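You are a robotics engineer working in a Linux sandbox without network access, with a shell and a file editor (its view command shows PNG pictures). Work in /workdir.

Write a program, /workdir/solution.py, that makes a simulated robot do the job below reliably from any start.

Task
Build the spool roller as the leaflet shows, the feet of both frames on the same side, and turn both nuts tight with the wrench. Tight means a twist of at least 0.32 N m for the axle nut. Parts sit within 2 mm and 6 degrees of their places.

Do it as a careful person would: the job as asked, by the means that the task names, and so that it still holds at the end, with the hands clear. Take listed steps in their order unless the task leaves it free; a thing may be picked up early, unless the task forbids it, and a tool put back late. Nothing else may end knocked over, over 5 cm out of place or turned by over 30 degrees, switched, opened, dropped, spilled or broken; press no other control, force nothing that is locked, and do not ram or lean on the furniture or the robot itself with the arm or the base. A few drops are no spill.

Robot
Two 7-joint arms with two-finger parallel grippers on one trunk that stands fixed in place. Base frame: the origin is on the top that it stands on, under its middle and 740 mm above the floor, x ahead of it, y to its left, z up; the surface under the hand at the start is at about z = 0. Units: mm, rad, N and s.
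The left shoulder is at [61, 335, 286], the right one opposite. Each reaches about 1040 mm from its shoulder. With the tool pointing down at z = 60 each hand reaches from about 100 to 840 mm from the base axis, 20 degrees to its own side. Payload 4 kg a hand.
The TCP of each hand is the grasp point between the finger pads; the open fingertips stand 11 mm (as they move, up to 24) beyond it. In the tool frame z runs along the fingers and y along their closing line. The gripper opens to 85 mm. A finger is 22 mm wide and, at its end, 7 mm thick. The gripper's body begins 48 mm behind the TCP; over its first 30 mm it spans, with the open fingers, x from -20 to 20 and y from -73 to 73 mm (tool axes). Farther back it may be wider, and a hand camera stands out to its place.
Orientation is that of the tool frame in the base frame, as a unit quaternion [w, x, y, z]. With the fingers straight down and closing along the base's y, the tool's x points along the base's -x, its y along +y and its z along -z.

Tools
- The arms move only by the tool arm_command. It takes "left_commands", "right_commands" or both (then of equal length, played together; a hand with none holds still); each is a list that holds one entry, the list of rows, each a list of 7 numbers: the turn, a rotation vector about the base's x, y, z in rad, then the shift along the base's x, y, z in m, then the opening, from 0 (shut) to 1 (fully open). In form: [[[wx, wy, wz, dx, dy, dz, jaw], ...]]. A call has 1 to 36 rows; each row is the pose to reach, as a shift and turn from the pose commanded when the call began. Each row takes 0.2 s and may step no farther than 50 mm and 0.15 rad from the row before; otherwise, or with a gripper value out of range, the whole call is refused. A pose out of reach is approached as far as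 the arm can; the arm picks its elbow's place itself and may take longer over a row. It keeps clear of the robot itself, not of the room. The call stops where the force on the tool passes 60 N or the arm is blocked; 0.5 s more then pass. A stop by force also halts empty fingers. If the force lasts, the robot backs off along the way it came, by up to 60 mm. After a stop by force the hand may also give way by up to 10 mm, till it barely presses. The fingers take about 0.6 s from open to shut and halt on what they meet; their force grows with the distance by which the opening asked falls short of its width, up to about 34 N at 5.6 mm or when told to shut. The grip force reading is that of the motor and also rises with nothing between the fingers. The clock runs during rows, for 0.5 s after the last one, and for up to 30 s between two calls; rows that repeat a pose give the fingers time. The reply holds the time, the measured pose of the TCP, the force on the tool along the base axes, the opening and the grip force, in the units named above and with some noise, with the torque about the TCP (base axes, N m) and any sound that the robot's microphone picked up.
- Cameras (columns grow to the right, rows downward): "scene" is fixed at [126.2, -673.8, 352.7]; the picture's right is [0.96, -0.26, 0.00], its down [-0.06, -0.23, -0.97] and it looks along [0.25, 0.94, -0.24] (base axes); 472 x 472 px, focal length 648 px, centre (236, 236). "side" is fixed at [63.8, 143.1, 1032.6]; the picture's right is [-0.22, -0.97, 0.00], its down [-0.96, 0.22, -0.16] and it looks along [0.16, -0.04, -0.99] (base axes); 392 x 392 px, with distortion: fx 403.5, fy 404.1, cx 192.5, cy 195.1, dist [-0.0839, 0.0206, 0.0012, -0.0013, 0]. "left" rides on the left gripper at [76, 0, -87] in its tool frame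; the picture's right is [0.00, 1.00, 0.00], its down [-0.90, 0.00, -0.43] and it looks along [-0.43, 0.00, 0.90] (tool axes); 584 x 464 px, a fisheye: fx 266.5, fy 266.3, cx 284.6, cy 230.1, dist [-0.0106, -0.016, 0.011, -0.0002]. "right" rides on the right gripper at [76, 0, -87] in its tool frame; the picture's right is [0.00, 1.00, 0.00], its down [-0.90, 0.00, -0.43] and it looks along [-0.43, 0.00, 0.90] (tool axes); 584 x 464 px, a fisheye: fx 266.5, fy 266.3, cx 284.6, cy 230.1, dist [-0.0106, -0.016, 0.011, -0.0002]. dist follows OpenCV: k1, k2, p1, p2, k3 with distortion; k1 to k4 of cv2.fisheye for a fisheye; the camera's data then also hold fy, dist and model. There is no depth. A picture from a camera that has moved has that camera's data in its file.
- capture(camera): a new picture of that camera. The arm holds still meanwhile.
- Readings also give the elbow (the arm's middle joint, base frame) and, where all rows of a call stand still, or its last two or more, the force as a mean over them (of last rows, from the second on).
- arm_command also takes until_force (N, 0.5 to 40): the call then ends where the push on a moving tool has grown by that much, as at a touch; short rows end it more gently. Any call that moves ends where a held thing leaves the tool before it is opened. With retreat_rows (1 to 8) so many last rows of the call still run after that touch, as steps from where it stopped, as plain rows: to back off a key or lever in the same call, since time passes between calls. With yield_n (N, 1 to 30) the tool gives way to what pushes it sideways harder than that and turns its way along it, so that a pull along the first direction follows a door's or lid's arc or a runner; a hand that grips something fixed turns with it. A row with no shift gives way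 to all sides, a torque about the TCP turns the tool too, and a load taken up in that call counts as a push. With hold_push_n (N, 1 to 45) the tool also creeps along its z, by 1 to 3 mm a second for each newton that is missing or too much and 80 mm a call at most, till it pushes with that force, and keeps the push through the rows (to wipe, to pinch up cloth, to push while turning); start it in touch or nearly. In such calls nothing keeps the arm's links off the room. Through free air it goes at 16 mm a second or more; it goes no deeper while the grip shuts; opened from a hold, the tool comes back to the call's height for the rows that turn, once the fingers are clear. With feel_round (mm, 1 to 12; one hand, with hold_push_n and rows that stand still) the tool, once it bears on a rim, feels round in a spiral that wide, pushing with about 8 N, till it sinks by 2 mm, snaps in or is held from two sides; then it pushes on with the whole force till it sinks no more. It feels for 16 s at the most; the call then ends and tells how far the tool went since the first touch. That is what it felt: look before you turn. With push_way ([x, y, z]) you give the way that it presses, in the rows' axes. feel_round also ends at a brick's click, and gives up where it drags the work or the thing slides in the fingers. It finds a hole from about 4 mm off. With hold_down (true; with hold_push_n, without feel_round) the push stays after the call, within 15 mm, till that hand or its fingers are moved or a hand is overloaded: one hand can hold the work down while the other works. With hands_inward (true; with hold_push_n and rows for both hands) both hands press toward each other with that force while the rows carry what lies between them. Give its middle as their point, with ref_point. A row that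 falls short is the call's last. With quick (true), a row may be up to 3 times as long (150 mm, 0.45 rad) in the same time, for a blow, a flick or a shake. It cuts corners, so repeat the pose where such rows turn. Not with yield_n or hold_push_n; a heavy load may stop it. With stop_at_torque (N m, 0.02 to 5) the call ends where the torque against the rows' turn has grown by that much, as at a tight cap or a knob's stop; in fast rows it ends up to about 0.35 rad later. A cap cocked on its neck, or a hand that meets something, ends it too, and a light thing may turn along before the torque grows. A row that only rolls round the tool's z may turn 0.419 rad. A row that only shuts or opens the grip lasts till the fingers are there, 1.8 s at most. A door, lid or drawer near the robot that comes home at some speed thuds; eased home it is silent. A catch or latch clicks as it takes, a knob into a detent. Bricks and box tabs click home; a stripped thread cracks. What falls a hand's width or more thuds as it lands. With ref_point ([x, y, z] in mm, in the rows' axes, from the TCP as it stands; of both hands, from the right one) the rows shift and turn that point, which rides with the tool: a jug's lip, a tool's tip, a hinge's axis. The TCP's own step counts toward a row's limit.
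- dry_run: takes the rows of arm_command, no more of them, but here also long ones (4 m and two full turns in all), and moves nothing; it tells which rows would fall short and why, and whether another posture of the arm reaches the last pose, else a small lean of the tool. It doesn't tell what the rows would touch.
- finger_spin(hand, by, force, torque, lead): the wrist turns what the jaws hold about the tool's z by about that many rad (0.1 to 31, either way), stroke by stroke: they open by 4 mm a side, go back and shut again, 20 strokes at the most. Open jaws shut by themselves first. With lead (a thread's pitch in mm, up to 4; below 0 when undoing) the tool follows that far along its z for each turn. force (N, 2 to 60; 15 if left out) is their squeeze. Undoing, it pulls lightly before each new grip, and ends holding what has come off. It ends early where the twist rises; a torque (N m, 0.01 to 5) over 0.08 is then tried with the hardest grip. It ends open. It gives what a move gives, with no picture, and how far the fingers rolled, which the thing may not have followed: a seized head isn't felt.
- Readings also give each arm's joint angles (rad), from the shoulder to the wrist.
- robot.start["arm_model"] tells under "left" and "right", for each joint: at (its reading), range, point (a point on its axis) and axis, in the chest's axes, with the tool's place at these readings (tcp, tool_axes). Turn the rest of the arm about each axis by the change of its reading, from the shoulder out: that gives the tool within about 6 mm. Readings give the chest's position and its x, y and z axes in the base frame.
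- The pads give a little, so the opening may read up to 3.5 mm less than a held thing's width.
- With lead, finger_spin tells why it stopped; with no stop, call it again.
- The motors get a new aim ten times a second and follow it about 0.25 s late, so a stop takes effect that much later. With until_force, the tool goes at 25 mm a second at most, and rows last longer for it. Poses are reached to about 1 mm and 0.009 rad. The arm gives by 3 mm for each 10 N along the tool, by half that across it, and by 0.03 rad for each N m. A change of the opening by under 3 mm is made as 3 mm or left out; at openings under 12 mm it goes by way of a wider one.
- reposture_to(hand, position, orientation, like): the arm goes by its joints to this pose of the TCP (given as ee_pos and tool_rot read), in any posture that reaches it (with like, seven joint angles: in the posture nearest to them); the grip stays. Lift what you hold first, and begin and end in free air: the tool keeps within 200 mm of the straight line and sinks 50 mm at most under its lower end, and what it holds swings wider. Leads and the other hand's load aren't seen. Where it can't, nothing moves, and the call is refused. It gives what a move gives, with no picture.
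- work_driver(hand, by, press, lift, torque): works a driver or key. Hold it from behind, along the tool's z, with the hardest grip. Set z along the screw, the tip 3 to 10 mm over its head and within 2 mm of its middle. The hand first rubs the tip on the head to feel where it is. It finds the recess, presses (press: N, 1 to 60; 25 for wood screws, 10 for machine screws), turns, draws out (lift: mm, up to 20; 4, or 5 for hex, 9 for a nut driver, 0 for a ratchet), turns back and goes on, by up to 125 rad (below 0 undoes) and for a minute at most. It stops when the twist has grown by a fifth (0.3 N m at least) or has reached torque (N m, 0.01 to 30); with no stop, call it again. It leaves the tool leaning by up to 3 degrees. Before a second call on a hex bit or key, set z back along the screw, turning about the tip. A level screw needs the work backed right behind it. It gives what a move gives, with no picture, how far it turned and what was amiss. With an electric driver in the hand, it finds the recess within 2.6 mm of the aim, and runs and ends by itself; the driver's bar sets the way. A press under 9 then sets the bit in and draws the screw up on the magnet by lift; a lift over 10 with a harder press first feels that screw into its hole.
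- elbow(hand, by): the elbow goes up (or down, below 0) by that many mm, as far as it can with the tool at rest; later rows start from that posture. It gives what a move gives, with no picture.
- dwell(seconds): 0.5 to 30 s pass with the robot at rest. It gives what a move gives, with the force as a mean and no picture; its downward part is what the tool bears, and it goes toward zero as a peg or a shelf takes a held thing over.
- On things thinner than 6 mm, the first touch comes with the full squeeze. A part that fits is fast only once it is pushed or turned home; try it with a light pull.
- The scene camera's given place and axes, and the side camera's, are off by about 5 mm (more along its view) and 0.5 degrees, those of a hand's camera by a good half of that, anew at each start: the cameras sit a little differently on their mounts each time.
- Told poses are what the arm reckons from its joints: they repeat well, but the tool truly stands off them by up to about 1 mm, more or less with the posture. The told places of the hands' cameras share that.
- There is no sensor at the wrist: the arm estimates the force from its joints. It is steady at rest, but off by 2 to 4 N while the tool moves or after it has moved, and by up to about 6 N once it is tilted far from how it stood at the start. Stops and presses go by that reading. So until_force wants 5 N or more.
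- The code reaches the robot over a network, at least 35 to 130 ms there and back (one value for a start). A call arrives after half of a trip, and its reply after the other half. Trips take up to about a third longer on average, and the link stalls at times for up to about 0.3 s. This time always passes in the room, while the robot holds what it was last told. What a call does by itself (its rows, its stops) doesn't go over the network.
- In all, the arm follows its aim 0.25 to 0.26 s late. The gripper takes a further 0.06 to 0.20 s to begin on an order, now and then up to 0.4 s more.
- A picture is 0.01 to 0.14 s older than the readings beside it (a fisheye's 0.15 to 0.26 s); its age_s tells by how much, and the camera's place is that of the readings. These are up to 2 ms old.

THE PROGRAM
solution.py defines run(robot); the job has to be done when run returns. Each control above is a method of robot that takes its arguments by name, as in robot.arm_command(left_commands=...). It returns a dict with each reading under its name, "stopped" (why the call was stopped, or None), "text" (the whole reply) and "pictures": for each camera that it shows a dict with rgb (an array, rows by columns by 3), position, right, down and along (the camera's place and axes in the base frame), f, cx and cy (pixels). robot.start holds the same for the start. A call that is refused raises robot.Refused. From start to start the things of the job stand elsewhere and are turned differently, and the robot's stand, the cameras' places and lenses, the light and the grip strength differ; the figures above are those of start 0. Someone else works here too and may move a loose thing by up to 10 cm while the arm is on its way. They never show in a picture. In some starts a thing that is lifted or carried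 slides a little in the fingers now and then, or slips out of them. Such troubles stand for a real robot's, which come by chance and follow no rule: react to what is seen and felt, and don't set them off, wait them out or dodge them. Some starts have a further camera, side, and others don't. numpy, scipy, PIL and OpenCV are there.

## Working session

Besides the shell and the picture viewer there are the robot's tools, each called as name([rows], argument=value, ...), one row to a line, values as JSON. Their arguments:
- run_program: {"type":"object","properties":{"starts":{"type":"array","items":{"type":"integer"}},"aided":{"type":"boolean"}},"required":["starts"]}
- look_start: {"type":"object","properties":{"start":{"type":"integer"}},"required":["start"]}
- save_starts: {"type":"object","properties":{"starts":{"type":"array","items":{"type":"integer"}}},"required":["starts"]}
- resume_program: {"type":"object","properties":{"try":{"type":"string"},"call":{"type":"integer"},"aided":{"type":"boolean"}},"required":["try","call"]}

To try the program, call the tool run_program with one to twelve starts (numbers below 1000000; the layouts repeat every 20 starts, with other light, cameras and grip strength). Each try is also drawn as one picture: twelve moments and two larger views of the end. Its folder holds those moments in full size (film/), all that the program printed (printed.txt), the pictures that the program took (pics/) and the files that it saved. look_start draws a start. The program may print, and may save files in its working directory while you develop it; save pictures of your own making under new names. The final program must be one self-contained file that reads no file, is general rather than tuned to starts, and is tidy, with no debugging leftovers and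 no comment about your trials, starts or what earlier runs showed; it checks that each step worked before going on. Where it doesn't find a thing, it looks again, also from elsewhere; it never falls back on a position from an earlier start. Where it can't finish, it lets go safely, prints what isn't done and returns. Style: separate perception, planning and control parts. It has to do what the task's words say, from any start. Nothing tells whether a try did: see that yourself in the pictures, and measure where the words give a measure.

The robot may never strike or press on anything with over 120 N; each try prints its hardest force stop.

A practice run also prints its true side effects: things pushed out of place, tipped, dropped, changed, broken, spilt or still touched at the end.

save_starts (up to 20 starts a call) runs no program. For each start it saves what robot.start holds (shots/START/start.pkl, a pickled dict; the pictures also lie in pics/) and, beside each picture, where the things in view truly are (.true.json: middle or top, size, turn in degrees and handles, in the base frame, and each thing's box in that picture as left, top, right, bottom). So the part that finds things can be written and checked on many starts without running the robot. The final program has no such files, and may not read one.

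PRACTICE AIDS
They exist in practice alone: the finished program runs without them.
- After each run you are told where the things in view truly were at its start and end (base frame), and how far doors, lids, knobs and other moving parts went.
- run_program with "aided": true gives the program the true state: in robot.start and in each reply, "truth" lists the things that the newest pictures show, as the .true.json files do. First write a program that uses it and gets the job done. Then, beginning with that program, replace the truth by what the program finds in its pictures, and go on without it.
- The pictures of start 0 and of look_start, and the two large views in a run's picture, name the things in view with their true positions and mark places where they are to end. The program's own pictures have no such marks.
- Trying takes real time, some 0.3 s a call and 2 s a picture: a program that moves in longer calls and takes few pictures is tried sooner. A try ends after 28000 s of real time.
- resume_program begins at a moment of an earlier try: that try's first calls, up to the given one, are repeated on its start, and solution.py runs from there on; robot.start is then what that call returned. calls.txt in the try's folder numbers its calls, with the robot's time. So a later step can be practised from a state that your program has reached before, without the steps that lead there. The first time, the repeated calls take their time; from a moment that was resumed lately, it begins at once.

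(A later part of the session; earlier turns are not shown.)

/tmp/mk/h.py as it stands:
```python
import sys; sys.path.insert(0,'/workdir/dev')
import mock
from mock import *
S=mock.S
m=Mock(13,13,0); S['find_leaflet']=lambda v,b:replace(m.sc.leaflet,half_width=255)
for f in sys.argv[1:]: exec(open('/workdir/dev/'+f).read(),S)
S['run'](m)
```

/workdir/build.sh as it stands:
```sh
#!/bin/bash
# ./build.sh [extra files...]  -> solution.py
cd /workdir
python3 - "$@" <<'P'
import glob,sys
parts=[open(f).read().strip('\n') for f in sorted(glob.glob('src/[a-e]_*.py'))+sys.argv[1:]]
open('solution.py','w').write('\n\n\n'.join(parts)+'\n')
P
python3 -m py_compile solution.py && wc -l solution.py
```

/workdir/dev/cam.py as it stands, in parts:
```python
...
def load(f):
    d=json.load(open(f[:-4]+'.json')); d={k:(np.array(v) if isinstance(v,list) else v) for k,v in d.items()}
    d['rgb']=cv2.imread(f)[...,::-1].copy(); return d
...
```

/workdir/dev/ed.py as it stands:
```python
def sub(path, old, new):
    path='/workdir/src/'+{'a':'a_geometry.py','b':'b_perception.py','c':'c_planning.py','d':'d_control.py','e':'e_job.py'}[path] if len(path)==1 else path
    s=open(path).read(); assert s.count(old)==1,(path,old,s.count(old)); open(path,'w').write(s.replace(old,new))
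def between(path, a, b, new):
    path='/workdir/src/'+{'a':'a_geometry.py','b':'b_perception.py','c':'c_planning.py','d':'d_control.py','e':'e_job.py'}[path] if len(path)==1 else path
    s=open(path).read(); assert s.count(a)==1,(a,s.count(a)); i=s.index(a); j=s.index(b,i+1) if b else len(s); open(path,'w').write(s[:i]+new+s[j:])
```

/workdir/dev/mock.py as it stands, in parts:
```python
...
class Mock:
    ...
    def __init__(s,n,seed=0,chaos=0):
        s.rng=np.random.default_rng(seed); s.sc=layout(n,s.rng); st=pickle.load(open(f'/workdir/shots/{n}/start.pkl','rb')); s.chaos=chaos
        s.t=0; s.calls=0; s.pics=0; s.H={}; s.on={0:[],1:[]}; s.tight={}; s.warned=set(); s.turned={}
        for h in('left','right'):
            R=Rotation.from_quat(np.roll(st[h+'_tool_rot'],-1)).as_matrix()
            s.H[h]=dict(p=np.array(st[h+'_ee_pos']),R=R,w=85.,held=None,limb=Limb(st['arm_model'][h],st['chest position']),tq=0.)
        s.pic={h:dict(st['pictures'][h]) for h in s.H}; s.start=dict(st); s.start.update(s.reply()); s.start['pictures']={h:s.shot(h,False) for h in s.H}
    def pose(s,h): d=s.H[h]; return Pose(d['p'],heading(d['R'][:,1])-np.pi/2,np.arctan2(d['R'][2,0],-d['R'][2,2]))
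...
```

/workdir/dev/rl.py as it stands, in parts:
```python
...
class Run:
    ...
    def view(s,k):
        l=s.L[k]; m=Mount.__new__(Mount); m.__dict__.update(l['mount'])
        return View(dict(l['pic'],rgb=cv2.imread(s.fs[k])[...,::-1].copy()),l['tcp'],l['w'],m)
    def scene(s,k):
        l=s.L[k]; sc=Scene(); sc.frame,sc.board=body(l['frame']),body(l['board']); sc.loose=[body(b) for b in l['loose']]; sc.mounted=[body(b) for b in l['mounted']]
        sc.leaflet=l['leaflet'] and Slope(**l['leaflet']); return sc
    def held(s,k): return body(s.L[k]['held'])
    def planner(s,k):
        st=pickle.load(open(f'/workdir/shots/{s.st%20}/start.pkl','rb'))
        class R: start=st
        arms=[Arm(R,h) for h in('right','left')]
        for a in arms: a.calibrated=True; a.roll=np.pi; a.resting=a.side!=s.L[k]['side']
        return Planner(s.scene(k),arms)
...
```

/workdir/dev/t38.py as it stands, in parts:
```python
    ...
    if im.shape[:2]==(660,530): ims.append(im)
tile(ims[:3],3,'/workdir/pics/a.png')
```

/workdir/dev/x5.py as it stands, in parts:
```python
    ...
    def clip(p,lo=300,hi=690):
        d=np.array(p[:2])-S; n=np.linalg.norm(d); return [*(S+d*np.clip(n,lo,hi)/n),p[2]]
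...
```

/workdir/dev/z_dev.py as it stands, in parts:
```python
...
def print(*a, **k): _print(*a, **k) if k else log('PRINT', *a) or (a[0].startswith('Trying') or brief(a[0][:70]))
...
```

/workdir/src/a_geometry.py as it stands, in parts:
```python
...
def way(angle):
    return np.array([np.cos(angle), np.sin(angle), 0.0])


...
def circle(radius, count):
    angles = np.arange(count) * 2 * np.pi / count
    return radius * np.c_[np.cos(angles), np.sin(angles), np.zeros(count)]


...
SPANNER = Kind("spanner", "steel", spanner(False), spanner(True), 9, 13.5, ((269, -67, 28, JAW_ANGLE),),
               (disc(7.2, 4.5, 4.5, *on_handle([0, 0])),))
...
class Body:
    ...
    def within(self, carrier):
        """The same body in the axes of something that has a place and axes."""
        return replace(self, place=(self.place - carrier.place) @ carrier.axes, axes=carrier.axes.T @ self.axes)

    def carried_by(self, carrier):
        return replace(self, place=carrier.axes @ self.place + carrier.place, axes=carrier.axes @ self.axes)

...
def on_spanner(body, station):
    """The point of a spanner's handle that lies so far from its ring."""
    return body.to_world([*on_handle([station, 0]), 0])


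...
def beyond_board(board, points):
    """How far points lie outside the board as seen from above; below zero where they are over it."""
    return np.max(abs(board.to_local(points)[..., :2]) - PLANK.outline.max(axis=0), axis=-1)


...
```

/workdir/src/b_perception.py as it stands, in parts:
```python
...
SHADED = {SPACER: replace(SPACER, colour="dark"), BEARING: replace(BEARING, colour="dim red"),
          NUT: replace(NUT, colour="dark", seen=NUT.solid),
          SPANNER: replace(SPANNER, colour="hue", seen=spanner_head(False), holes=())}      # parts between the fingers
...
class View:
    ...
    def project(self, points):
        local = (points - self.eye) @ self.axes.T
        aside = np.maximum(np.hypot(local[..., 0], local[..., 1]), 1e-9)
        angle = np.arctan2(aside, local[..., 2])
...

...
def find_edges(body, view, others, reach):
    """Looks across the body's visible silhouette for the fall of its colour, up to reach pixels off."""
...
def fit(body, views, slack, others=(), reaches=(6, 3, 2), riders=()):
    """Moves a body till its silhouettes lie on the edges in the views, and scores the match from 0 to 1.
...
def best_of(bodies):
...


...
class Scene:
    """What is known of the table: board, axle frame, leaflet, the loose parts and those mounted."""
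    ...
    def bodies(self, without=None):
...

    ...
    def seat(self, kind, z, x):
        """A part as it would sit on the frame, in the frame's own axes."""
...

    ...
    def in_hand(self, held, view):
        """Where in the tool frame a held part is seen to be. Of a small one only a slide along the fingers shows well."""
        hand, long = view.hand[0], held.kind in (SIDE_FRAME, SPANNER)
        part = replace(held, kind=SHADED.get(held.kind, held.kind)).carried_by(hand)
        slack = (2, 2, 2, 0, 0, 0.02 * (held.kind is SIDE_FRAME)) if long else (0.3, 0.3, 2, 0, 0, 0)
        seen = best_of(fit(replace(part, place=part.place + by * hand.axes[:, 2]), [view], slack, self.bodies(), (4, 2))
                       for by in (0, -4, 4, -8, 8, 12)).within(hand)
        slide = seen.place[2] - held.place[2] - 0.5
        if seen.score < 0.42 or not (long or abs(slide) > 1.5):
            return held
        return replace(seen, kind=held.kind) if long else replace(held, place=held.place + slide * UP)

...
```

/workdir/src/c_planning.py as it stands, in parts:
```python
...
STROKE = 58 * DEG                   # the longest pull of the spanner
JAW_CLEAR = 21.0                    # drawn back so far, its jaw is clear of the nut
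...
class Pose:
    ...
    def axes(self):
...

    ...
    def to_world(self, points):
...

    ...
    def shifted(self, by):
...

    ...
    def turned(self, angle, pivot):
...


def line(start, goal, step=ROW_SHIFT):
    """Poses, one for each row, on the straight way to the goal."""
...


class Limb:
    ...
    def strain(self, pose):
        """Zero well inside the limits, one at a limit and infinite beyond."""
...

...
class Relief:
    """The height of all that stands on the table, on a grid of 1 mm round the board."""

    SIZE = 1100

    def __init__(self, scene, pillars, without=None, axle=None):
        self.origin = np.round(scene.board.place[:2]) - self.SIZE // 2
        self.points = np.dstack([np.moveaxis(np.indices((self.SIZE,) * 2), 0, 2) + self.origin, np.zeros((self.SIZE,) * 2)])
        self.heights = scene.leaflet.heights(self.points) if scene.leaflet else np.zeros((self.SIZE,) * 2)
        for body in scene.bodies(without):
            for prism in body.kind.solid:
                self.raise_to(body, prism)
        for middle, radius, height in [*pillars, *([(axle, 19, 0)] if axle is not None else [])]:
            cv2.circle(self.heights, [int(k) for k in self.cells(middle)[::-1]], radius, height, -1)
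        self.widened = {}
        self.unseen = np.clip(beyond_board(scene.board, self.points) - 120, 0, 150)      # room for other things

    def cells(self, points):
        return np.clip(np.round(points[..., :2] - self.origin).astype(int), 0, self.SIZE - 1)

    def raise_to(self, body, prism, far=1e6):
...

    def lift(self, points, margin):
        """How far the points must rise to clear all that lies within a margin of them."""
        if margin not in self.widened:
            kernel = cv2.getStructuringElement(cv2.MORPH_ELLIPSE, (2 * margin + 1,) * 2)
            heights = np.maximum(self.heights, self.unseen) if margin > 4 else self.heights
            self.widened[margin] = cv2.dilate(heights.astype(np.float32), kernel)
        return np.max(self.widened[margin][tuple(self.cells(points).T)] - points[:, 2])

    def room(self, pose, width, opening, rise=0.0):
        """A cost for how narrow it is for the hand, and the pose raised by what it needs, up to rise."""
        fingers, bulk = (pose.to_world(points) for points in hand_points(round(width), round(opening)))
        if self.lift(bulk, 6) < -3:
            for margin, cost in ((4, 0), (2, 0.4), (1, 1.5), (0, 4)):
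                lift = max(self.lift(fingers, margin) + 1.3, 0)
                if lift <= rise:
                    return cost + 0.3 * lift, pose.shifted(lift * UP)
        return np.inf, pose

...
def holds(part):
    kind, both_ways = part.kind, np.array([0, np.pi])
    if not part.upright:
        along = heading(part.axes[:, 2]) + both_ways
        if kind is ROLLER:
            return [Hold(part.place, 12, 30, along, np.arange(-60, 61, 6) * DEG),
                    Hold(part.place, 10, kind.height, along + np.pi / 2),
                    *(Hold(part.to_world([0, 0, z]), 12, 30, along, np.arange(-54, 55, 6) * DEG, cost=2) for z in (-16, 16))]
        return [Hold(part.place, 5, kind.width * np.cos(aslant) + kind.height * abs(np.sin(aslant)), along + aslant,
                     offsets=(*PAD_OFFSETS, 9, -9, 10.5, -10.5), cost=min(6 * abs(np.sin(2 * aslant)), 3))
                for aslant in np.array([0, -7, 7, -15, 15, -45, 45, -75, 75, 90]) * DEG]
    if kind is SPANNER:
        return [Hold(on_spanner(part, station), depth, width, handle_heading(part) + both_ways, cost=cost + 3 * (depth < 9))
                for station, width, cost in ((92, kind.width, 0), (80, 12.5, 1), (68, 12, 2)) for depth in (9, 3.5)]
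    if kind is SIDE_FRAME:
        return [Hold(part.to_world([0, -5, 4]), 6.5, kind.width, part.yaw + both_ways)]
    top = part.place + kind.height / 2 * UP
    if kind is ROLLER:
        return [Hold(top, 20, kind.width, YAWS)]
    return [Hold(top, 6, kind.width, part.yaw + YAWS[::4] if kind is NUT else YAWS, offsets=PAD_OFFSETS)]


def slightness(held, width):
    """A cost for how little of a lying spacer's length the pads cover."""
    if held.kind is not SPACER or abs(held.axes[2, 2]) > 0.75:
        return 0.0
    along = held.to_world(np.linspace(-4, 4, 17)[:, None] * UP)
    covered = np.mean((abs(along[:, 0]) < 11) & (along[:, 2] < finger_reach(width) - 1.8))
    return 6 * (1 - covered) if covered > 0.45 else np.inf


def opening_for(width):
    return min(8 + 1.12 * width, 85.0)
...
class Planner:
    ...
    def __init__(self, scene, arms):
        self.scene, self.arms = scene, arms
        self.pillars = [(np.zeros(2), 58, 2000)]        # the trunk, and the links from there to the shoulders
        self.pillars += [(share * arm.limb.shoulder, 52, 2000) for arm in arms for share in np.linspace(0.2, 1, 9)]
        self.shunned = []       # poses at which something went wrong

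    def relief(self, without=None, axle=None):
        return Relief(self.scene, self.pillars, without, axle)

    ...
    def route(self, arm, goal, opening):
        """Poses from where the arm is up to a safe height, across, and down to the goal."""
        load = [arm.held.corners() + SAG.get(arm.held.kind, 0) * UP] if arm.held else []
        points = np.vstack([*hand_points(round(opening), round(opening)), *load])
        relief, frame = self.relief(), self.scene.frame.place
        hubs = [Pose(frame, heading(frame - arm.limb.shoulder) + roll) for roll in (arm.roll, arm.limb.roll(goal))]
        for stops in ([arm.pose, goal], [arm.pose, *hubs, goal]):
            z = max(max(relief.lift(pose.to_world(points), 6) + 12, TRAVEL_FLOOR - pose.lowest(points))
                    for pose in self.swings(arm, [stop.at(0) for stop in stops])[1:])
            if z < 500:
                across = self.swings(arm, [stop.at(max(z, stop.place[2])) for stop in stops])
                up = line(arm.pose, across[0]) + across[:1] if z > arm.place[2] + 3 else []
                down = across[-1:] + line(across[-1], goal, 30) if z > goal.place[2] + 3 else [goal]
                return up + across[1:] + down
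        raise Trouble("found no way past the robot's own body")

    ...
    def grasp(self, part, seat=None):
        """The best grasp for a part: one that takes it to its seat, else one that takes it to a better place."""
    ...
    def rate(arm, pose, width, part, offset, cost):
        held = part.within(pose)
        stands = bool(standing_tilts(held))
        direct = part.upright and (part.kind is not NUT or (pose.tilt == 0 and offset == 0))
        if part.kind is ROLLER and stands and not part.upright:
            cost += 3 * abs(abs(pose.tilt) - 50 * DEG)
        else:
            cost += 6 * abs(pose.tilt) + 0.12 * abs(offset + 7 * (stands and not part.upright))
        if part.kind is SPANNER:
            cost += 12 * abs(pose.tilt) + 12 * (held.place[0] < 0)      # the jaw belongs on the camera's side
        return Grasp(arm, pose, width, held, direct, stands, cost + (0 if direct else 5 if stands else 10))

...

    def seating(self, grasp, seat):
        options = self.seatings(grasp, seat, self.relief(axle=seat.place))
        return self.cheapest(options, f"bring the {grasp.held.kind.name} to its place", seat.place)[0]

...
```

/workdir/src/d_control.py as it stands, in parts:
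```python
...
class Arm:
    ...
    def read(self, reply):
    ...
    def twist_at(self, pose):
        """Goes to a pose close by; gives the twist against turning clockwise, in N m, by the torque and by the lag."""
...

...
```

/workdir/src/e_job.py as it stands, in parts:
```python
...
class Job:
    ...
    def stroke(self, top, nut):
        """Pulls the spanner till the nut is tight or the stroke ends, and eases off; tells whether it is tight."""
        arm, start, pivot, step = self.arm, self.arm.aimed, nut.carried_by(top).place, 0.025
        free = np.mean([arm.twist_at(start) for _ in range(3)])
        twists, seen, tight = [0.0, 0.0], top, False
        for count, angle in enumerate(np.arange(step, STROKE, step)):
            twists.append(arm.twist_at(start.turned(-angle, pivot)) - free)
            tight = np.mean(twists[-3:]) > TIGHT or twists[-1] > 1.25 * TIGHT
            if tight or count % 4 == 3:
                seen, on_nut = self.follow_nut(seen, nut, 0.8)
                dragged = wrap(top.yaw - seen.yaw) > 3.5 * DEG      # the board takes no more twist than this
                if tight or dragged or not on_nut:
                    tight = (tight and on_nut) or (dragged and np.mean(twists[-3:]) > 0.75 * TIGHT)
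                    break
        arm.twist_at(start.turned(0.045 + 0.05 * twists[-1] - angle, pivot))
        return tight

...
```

```bash
cd /workdir; python3 - <<'E'
import sys,pickle; sys.path.insert(0,'dev')
print(pickle.load(open('shots/0/start.pkl','rb'))['arm_model']['left']['range'])
from ed import *
between('c',"""    def __init__(self, scene, pillars, without=None, axle=None):""","""    def cells(self, points):""","""    def __init__(self, scene, shoulders, without=None, axle=None):
        self.origin = np.round(scene.board.place[:2]) - self.SIZE // 2
        self.points = np.dstack([np.moveaxis(np.indices((self.SIZE,) * 2), 0, 2) + self.origin, np.zeros((self.SIZE,) * 2)])
        self.heights = scene.leaflet.heights(self.points) if scene.leaflet else np.zeros((self.SIZE,) * 2)
        for body in scene.bodies(without):
            for prism in body.kind.solid:
                self.raise_to(body, prism)
        cv2.circle(self.heights, self.cell(np.zeros(2)), 58, self.ENDLESS, -1)      # the robot's trunk
        if axle is not None:
            cv2.circle(self.heights, self.cell(axle), 19, 0, -1)
        self.aloft = np.clip(beyond_board(scene.board, self.points) - 120, 0, 150)      # room for things that were not seen
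        for shoulder in shoulders:
            cv2.line(self.aloft, self.cell(np.zeros(2)), self.cell(shoulder), self.ENDLESS, 104)
        self.widened = {}

    def cell(self, point):
        return [int(k) for k in self.cells(point)[::-1]]

""")
sub('c',"    SIZE = 1100\n","    SIZE = 1100\n    ENDLESS = 2000\n")
between('c',"""    def lift(self, points, margin):""","""    def room(self, pose""","""    def lift(self, points, margin, high=False):
        \"\"\"How far the points must rise to clear all that lies within a margin of them; high ones also mind the shoulders.\"\"\"
        if (margin, high) not in self.widened:
            kernel = cv2.getStructuringElement(cv2.MORPH_ELLIPSE, (2 * margin + 1,) * 2)
            heights = np.maximum(self.heights, self.aloft) if high else self.heights
            self.widened[margin, high] = cv2.dilate(heights.astype(np.float32), kernel)
        return np.max(self.widened[margin, high][tuple(self.cells(points).T)] - points[:, 2])

""")
sub('c',"if self.lift(bulk, 6) < -3:","if self.lift(bulk, 6, True) < -3:")
sub('c',"relief.lift(pose.to_world(points), 6) + 12","relief.lift(pose.to_world(points), 6, True) + 12")
between('c',"""        self.pillars = [(np.zeros(2), 58, 2000)]""","""        self.shunned = []""","")
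sub('c',"return Relief(self.scene, self.pillars, without, axle)","return Relief(self.scene, [arm.limb.shoulder for arm in self.arms], without, axle)")
between('c',"""        if kind is SPANNER:
            handle = np.array""","""    def seating(self, grasp, seat):""","""        if kind is SPANNER:
            free, narrow = self.pull(grasp, pose, seat.place, relief)
            across = abs(np.sin(grasp.held.carried_by(pose).yaw - self.scene.frame.yaw))
            return 3 * across + narrow + 6 * (STROKE - free) if free > 0.35 * STROKE else np.inf
        return 0.0

    @staticmethod
    def pull(grasp, pose, pivot, relief):
        \"\"\"How far the spanner can be pulled round from a pose and still be drawn off, and the worst cost on that way.\"\"\"
        handle = np.array([on_spanner(grasp.held, station) for station in range(-10, 130, 4)])
        approach, free, worst, spare = grasp.held.carried_by(pose).yaw, 0.0, 0.0, 0.06
        for angle in np.linspace(-spare, STROKE + spare, 11):
            swept = [pose.turned(-angle, pivot).shifted(-back * way(approach - angle)) for back in (0, JAW_CLEAR)]
            cost = max(np.inf if relief.lift(p.to_world(handle), 16) > 0
                       else grasp.arm.limb.strain(p) + relief.room(p, grasp.width, grasp.width + 16)[0] for p in swept)
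            if np.isinf(cost):
                break
            free, worst = angle - spare, max(worst, cost)
        return free, worst

""")
sub('c',"""            cost += 12 * abs(pose.tilt) + 12 * (held.place[0] < 0)      # the jaw belongs on the camera's side
""","""            direct = direct and held.place[0] > 0       # the jaw belongs on the camera's side
            cost += 12 * abs(pose.tilt) + 12 * (not direct)
""")
sub('e',"""        free = np.mean([arm.twist_at(start) for _ in range(3)])
""","""        room, _ = self.planner.pull(self.grasp, start, pivot, self.planner.relief(axle=pivot))
        free = np.mean([arm.twist_at(start) for _ in range(3)])
""")
sub('e',"np.arange(step, STROKE, step)","np.arange(step, max(room, 0.3 * STROKE), step)")
E
grep -n "pillars\|unseen" src/*.py dev/mock.py; cd dev; timeout 550 python3 t43.py 0 1 3 6 11 > /tmp/a.txt & timeout 550 python3 t43.py 12 13 2 5 > /tmp/b.txt; wait; cat /tmp/a.txt /tmp/b.txt
```

```text
[[-3.05433, 3.05433], [-2.19911, 2.19911], [-3.05433, 3.05433], [0.03491, 2.53073], [-3.05433, 3.05433], [-2.04204, 2.04204], [-3.05433, 3.05433]]
layout 0 [305. 110.  18.] -90
   left tilt 0 cost 1.1 [70.  -2.  15.4]
      -50.0 002...........64...............65320
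      50.0 ........6644222110011.........65321.
   right tilt 0 cost 2.0 [70.  -2.  15.4]
      -50.0 .....65433332221.........69443323...
      50.0 ........664422211000112223333333....
layout 1 [255.  10.  18.] -90
   left tilt 0 cost 1.1 [70.  -2.  15.4]
      -50.0 0011223333333221.............7543110
      50.0 ........664422211001........7643211.
   right tilt -16 cost 23.6 [-67.3   2.   34.7]
      -50.0 0012.....................65472221110
      50.0 .......................654433222111.
layout 3 [255.  60.  18.] -90
   left tilt 0 cost 1.1 [70.  -2.  15.4]
      -50.0 0............643..............653210
      50.0 ........664422211001.........653211.
   right tilt -8 cost 21.3 [-69.3   2.   25.1]
      -50.0 00112....................69472222110
      50.0 .....................55433333222111.
layout 6 [255. -90.  18.] -90
   left tilt 0 cost 2.3 [70.  -2.  15.4]
      -50.0 0011122233332221............76432110
      50.0 ........664422211102........6542211.
   right tilt -32 cost 32.9 [-69.5   2.   64.4]
      -50.0 001......................69442221110
      50.0 ........................65433222111.
layout 11 [540. -45.  18.] 0
   right tilt 8 cost 3.8 [69.3 -2.  25.1]
      -50.0 0011122233332221.............7542110
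      50.0 ........6944222112............75421.
   left tilt 24 cost 10.7 [74.9 -2.  48.8]
      -50.0 ..4433333................6955322....
      50.0 ............................6542221.
layout 12 [305.  60.  18.] -90
   left tilt 0 cost 1.1 [70.  -2.  15.4]
      -50.0 0012.......75432..............754210
      50.0 ........6644222110012........754311.
   right tilt 8 cost 4.5 [69.3 -2.  25.1]
      -50.0 .....65433332221.........6957333....
      50.0 ........79442221100011222333333.....
layout 13 [255. -40.  18.] -90
   left tilt 0 cost 1.5 [70.  -2.  15.4]
      -50.0 0011122233332221.............6532110
      50.0 ........664422211002........7543211.
   right tilt -24 cost 26.5 [-63.9   2.   43.9]
      -50.0 0012.....................65472221110
      50.0 ........................65433222111.
layout 2 [305. -90.  18.] -90
   left tilt 0 cost 1.2 [70.  -2.  15.4]
      -50.0 0011122233332221.............6542110
      50.0 ........664422211001........7643211.
   right tilt -24 cost 27.5 [-74.9   2.   48.8]
      -50.0 001122...................69442221110
      50.0 .......................544333222111.
layout 5 [305.  10.  18.] -90
   left tilt 0 cost 1.1 [70.  -2.  15.4]
      -50.0 0011222233332221..............653210
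      50.0 ........6644222110012........654211.
   right tilt 8 cost 5.7 [69.3 -2.  25.1]
      -50.0 .....65433332221.........6957333....
      50.0 ........79442222110112222333334.....
```

```bash
cd /workdir; ./build.sh dev/z_dev.py; cd dev; (timeout 570 python3 mock.py 1 7 3 0 2>&1 | cut -c1-420 > /tmp/ma.txt) & (cd /tmp/mk/start13; timeout 200 python3 /tmp/mk/h.py z_dev.py 2>&1 | tail -5 | cut -c1-900; cd /workdir/dev; CHAOS=1 timeout 420 python3 mock.py 26 28 32 2>&1 | cut -c1-420 > /tmp/mb.txt); wait; cat /tmp/ma.txt /tmp/mb.txt
```

```text
2181 solution.py
found14 |rspac HAND2.6 h0.5 |rspac/-8 h0.7 |rbear HAND1.6 h91.4 f-0.1 |rbear h91.4 f-0.2 |rroll h0.4 f-0.1 |rroll h0.7 f-0.0 |rbear h28.9 f-0.1 |rbear h28.8 f-0.3 |rspac h0.2 |rspac h0.2 |rside h1.1 |lnut n6.8 spin38 n0.6 spin7S n0.2 |lnut n6.9 spin39 n0.5 spin7S n0.2 |lspan TIGHT0.66 HAND11.6 flat0.02 HAND11.3 HAND11.6 OFF HAND11.4 flat0.45 TIGHT1.03 The spool roller is built and both nuts are tight. t=1150 wall=84
== layout 1
The spool roller is built and both nuts are tight.
   r:spac h0.3 r:spac h0.0 r:bear h91.8 r:bear h91.3 r:roll h0.6 r:roll h0.6 r:bear h28.7 r:bear h29.0 r:spac* r:spac* r:spac h-0.2 r:spac/8 h0.0 r:side h0.4 r:nut l:nut l:span
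   t 1153 calls 584 pics 104 cpu 77 [[26, 34, 65, 96, 104, 112, 120], [26, 34, 65, 96, 104, 112, 120]] {0: np.float64(0.62), 1: np.float64(0.62)}
== layout 7
The spool roller is built and both nuts are tight.
   r:spac h0.1 r:spac h-0.1 r:bear h91.4 r:bear h91.3 r:roll h0.6 r:roll*/-36 r:roll h0.2 r:bear h28.8 r:bear h29.0 r:spac h-0.3 r:spac/8 h0.3 r:side h0.6 r:nut l:nut l:span
   t 1181 calls 614 pics 113 cpu 78 [[26, 34, 65, 96, 104, 112, 120], [26, 34, 65, 96, 104, 112, 120]] {0: np.float64(1.17), 1: np.float64(0.66)}
== layout 3
The spool roller is built and both nuts are tight.
   r:spac h0.2 r:spac h-0.2 r:bear h91.5 r:bear h91.2 r:roll h0.3 r:roll* r:roll*/48 r:roll h0.4 r:bear h28.6 r:bear h28.7 r:spac h-0.1 r:spac/16 h0.2 r:side h0.7 r:nut l:nut l:span
   t 1156 calls 584 pics 103 cpu 77 [[26, 34, 65, 96, 104, 112, 120], [26, 34, 65, 96, 104, 112, 120]] {0: np.float64(0.65), 1: np.float64(0.63)}
== layout 0
The spool roller is built and both nuts are tight.
   r:spac h0.6 r:spac h-0.0 r:bear h91.5 r:bear h91.5 r:roll h0.2 r:roll h0.6 r:bear/8 h28.9 r:bear/16 h28.6 r:spac* r:spac* r:spac h-0.1 r:spac* r:spac* r:spac h-0.1 r:side h0.8 r:nut r:nut r:span
   t 1173 calls 591 pics 98 cpu 83 [[26, 34, 65, 96, 104, 112, 120], [26, 34, 65, 96, 104, 112, 120]] {0: np.float64(0.65), 1: np.float64(0.66)}
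== layout 26
Trying again: found no way to reach the part on the axle.
   ~ slip roller
Trying again: the roller slipped out of the fingers.
The spool roller is built and both nuts are tight.
   r:spac h0.5 r:spac/-8 h0.4 r:bear h91.4 r:bear h91.3 r:roll h22.1 l:roll h0.5 l:roll h0.9 l:bear/-8 h29.0 l:bear/-8 h28.6 l:spac h0.2 l:spac h-0.1 l:side h1.1 l:nut l:nut l:span
   t 1150 calls 586 pics 106 cpu 80 [[26, 34, 65, 96, 104, 112, 120], [26, 34, 65, 96, 104, 112, 120]] {0: np.float64(0.65), 1: np.float64(0.66)}
== layout 28
   ~ slip bearing
Trying again: the bearing slipped out of the fingers.
The spool roller is built and both nuts are tight.
   r:spac h0.4 r:spac h-0.2 r:bear h- h- h- r:bear h91.5 r:bear h91.3 r:roll h0.5 l:roll*/-36 l:roll h0.3 r:bear h28.8 r:bear h28.9 r:spac/8 h-0.1 r:spac/8 h0.3 r:side h1.1 r:nut l:nut l:span
   t 1186 calls 592 pics 107 cpu 80 [[26, 34, 65, 96, 104, 112, 120], [26, 34, 65, 96, 104, 112, 120]] {0: np.float64(0.65), 1: np.float64(0.66)}
== layout 32
   !! reach left [469.15   1.43   0.     0.09 281.78 691.67 280.6 ] Pose(place=array([346. , 303.2, 351.5]), yaw=np.float64(0.0), tilt=np.float64(0.0)) t 1
   ~ moved bearing
   !! hits board Pose(place=array([289.19, 325.49,  43.87]), yaw=np.float64(-1.8328317071989162), tilt=np.float64(0.13992801828523754)) t 302
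Trying again: the fingers missed the bearing.
The spool roller is built and both nuts are tight.
   r:spac h0.1 r:spac h0.2 r:bear h91.2 r:bear h91.4 r:roll h0.3 r:roll/8 h0.7 r:bear h28.8 r:bear/8 r:bear/-8 h28.6 r:spac h-0.2 r:spac/8 h0.0 r:side h0.8 r:nut r:nut l:span
   t 1121 calls 572 pics 103 cpu 73 [[26, 34, 65, 96, 104, 112, 120], [26, 34, 65, 96, 104, 112, 120]] {0: np.float64(0.65), 1: np.float64(0.62)}
```

```bash
cd /workdir; python3 - <<'E'
import sys; sys.path.insert(0,'dev')
from ed import *
sub('b',"""        seen = best_of(fit(replace(part, place=part.place + by * hand.axes[:, 2]), [view], slack, self.bodies(), (4, 2))
                       for by in (0, -4, 4, -8, 8, 12)).within(hand)
""","""        trials = (fit(replace(part, place=part.place + by * hand.axes[:, 2]), [view], slack, self.bodies(), (4, 2))
                  for by in (0, -4, 4, -8, 8, 12))
        seen = max(trials, key=lambda body: body.score - 0.015 * long * np.linalg.norm(body.place - part.place)).within(hand)
""")
E
./build.sh dev/z_dev.py; cd /tmp/mk/start13; timeout 200 python3 /tmp/mk/h.py z_dev.py 2>&1 | tail -5 | cut -c1-900; cp -r /workdir/src /workdir/src_v4
```

```text
2182 solution.py
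found14 |rspac HAND2.6 h0.5 |rspac/-8 h0.7 |rbear HAND1.6 h91.4 f-0.1 |rbear h91.4 f-0.2 |rroll h0.4 f-0.1 |rroll h0.7 f-0.0 |rbear h28.9 f-0.1 |rbear h28.8 f-0.3 |rspac h0.2 |rspac h0.2 |rside h1.1 |lnut n6.8 spin38 n0.6 spin7S n0.2 |lnut n6.9 spin39 n0.5 spin7S n0.2 |lspan TIGHT0.65 HAND11.2 flat0.01 HAND11.1 TIGHT0.66 The spool roller is built and both nuts are tight. t=1093 wall=53
```

```bash
cd /tmp/mk/start13; grep -n -B8 -A6 "HAND11.2" log.txt | cut -c1-230; cat > /tmp/mk/h2.py <<'E'
exec(open('/tmp/mk/h.py').read().replace("S['run'](m)",""))
_ih=Scene.in_hand
def ih(self,held,view):
    r=_ih(self,held,view)
    if held.kind is SPANNER and np.linalg.norm(r.place-held.place)>8:
        im=cv2.resize(view.rgb[...,::-1],None,fx=2,fy=2).copy()
        for b,c in ((held,(0,255,0)),(r,(0,0,255))):
            e=find_edges(replace(b,kind=SHADED[SPANNER]).carried_by(view.hand[0]),view,self.bodies(),2)
            print(len(e.points),e.strength.mean(),file=sys.stderr)
            for p in view.project(b.carried_by(view.hand[0]).to_world(e.points)): cv2.circle(im,(int(p[0]*2+.5),int(p[1]*2+.5)),1,c,-1)
        cv2.imwrite('/workdir/pics/a.png',im); sys.exit()
    return r
Scene.in_hand=ih
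S['run'](m)
E
timeout 200 python3 /tmp/mk/h2.py z_dev.py 2>&1 | tail -3 | cut -c1-300
```

```text
904-1003.0 TWIST -0.00 = T 0.00 lag -0.000 yaw -158.6
905-1004.0 l twist_at<stroke<tighten<tighten_both [ 189.18 -116.51  135.17] y-160.0 t0.0 r274 d [0.2 0.  0.1] F [0. 0. 0.] T [0. 0. 0.] w 13.2   W48
906-1004.0 TWIST 0.01 = T 0.00 lag 0.000 yaw -160.0
907-1005.0 l twist_at<stroke<tighten<tighten_both [ 188.25 -114.85  135.04] y-161.5 t0.0 r272 d [-0.1  0.   0. ] F [0. 0. 0.] T [0. 0. 0.] w 13.2   W48
908-1005.0 TWIST -0.02 = T 0.00 lag -0.001 yaw -161.5
909-1005.6 l look_at_jaw<follow_nut<stroke<tighten [ 188.52 -114.9   135.15] y-161.5 t0.0 r272 d [ 0.2 -0.   0.1] F [0. 0. 0.] T [0. 0. 0.] w 13.2   W48
910-1005.6 look 85
911-1005.6 in_hand [70.4  -2.02 14.17] -> [69.19 -0.48 25.25] yaw-15.0 spanner [253.96 -92.42 109.91] up s0.87
912:1005.6 ## HAND11.2
913-1005.6 FOLLOW back 0.8 False top [255.22 -39.6  112.16] -89.9 s0.69 miss [ 1.57  1.55 11.  ] jaw [253.97 -92.46 109.91] 33.5
914-1005.6 FACTS follow 
915-1006.6 l twist_at<stroke<tighten<tighten_both [ 189.49 -117.86  135.02] y-158.9 t0.0 r275 d [ 0.  -0.1 -0. ] F [0. 0. 0.] T [0. 0. 0.] w 13.2   W49
916-1006.6 TWIST -0.01 = T 0.00 lag -0.000 yaw -158.9
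917-1006.6 ## flat0.01
918-1008.8 l tighten<tighten_both<attempt<<genexpr> [ 172.5  -130.04  135.03] y-158.9 t0.0 r277 d [ 0.   0.1 -0. ] F [0. 0. 0.] T [0. 0. 0.] w 13.2   W49
260 0.7645248
56 0.9492036
```

View /workdir/pics/a.png

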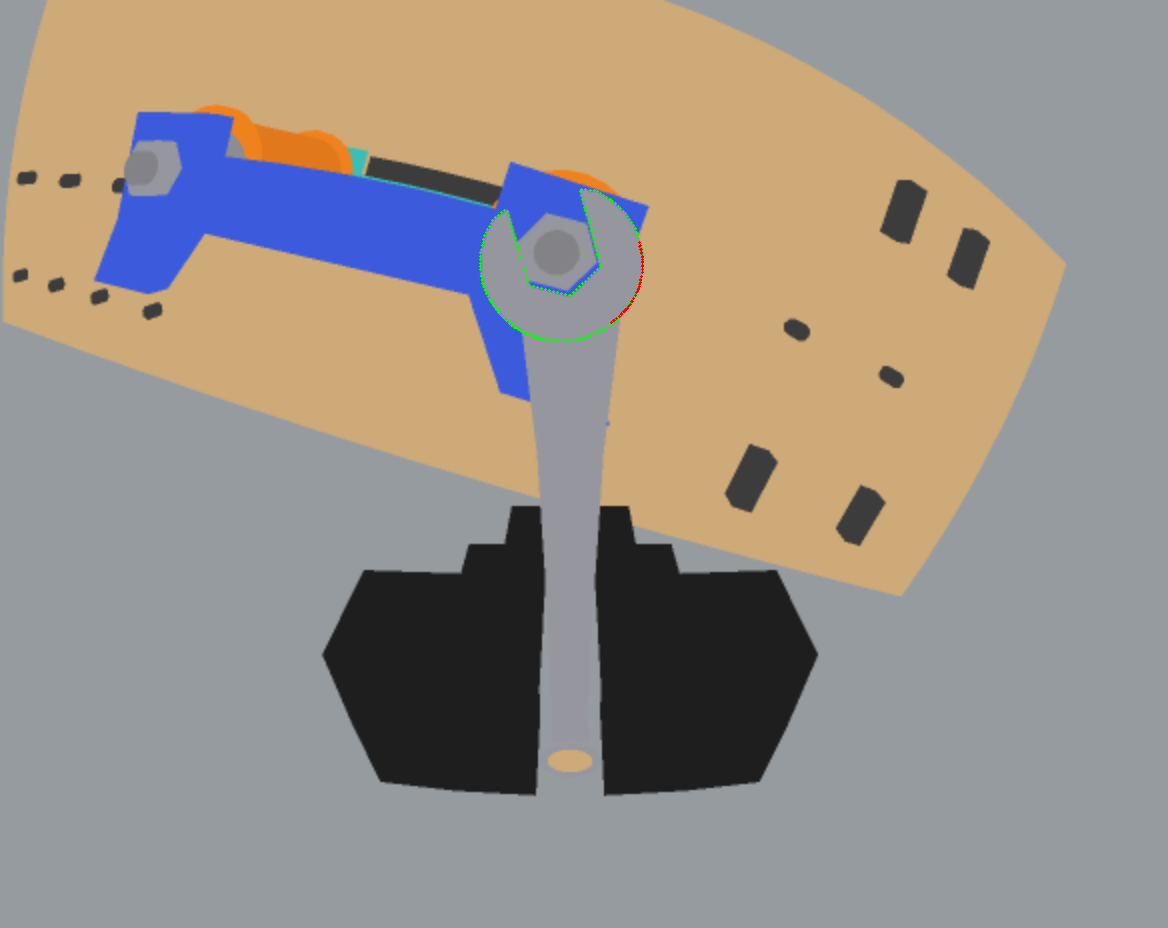

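```bash
cd /workdir; python3 - <<'E'
import sys; sys.path.insert(0,'dev')
from ed import *
sub('b',"by * hand.axes[:, 2]), [view], slack, self.bodies(), (4, 2))","by * hand.axes[:, 2]), [view], slack, (), (4, 2))")
E
./build.sh dev/z_dev.py; cd /tmp/mk/start13; timeout 200 python3 /tmp/mk/h.py z_dev.py 2>&1 | tail -5 | cut -c1-900; cp /workdir/src/* /workdir/src_v4/
```

```text
2182 solution.py
found14 |rspac HAND2.6 h0.5 |rspac/-8 h0.7 |rbear HAND1.6 h91.4 f-0.1 |rbear h91.4 f-0.2 |rroll h0.4 f-0.1 |rroll h0.7 f-0.0 |rbear h28.9 f-0.1 |rbear h28.8 f-0.3 |rspac h0.2 |rspac h0.2 |rside h1.1 |lnut n6.8 spin38 n0.6 spin7S n0.2 |lnut n6.9 spin39 n0.5 spin7S n0.2 |lspan TIGHT0.65 flat0.01 TIGHT0.66 The spool roller is built and both nuts are tight. t=1094 wall=59
```

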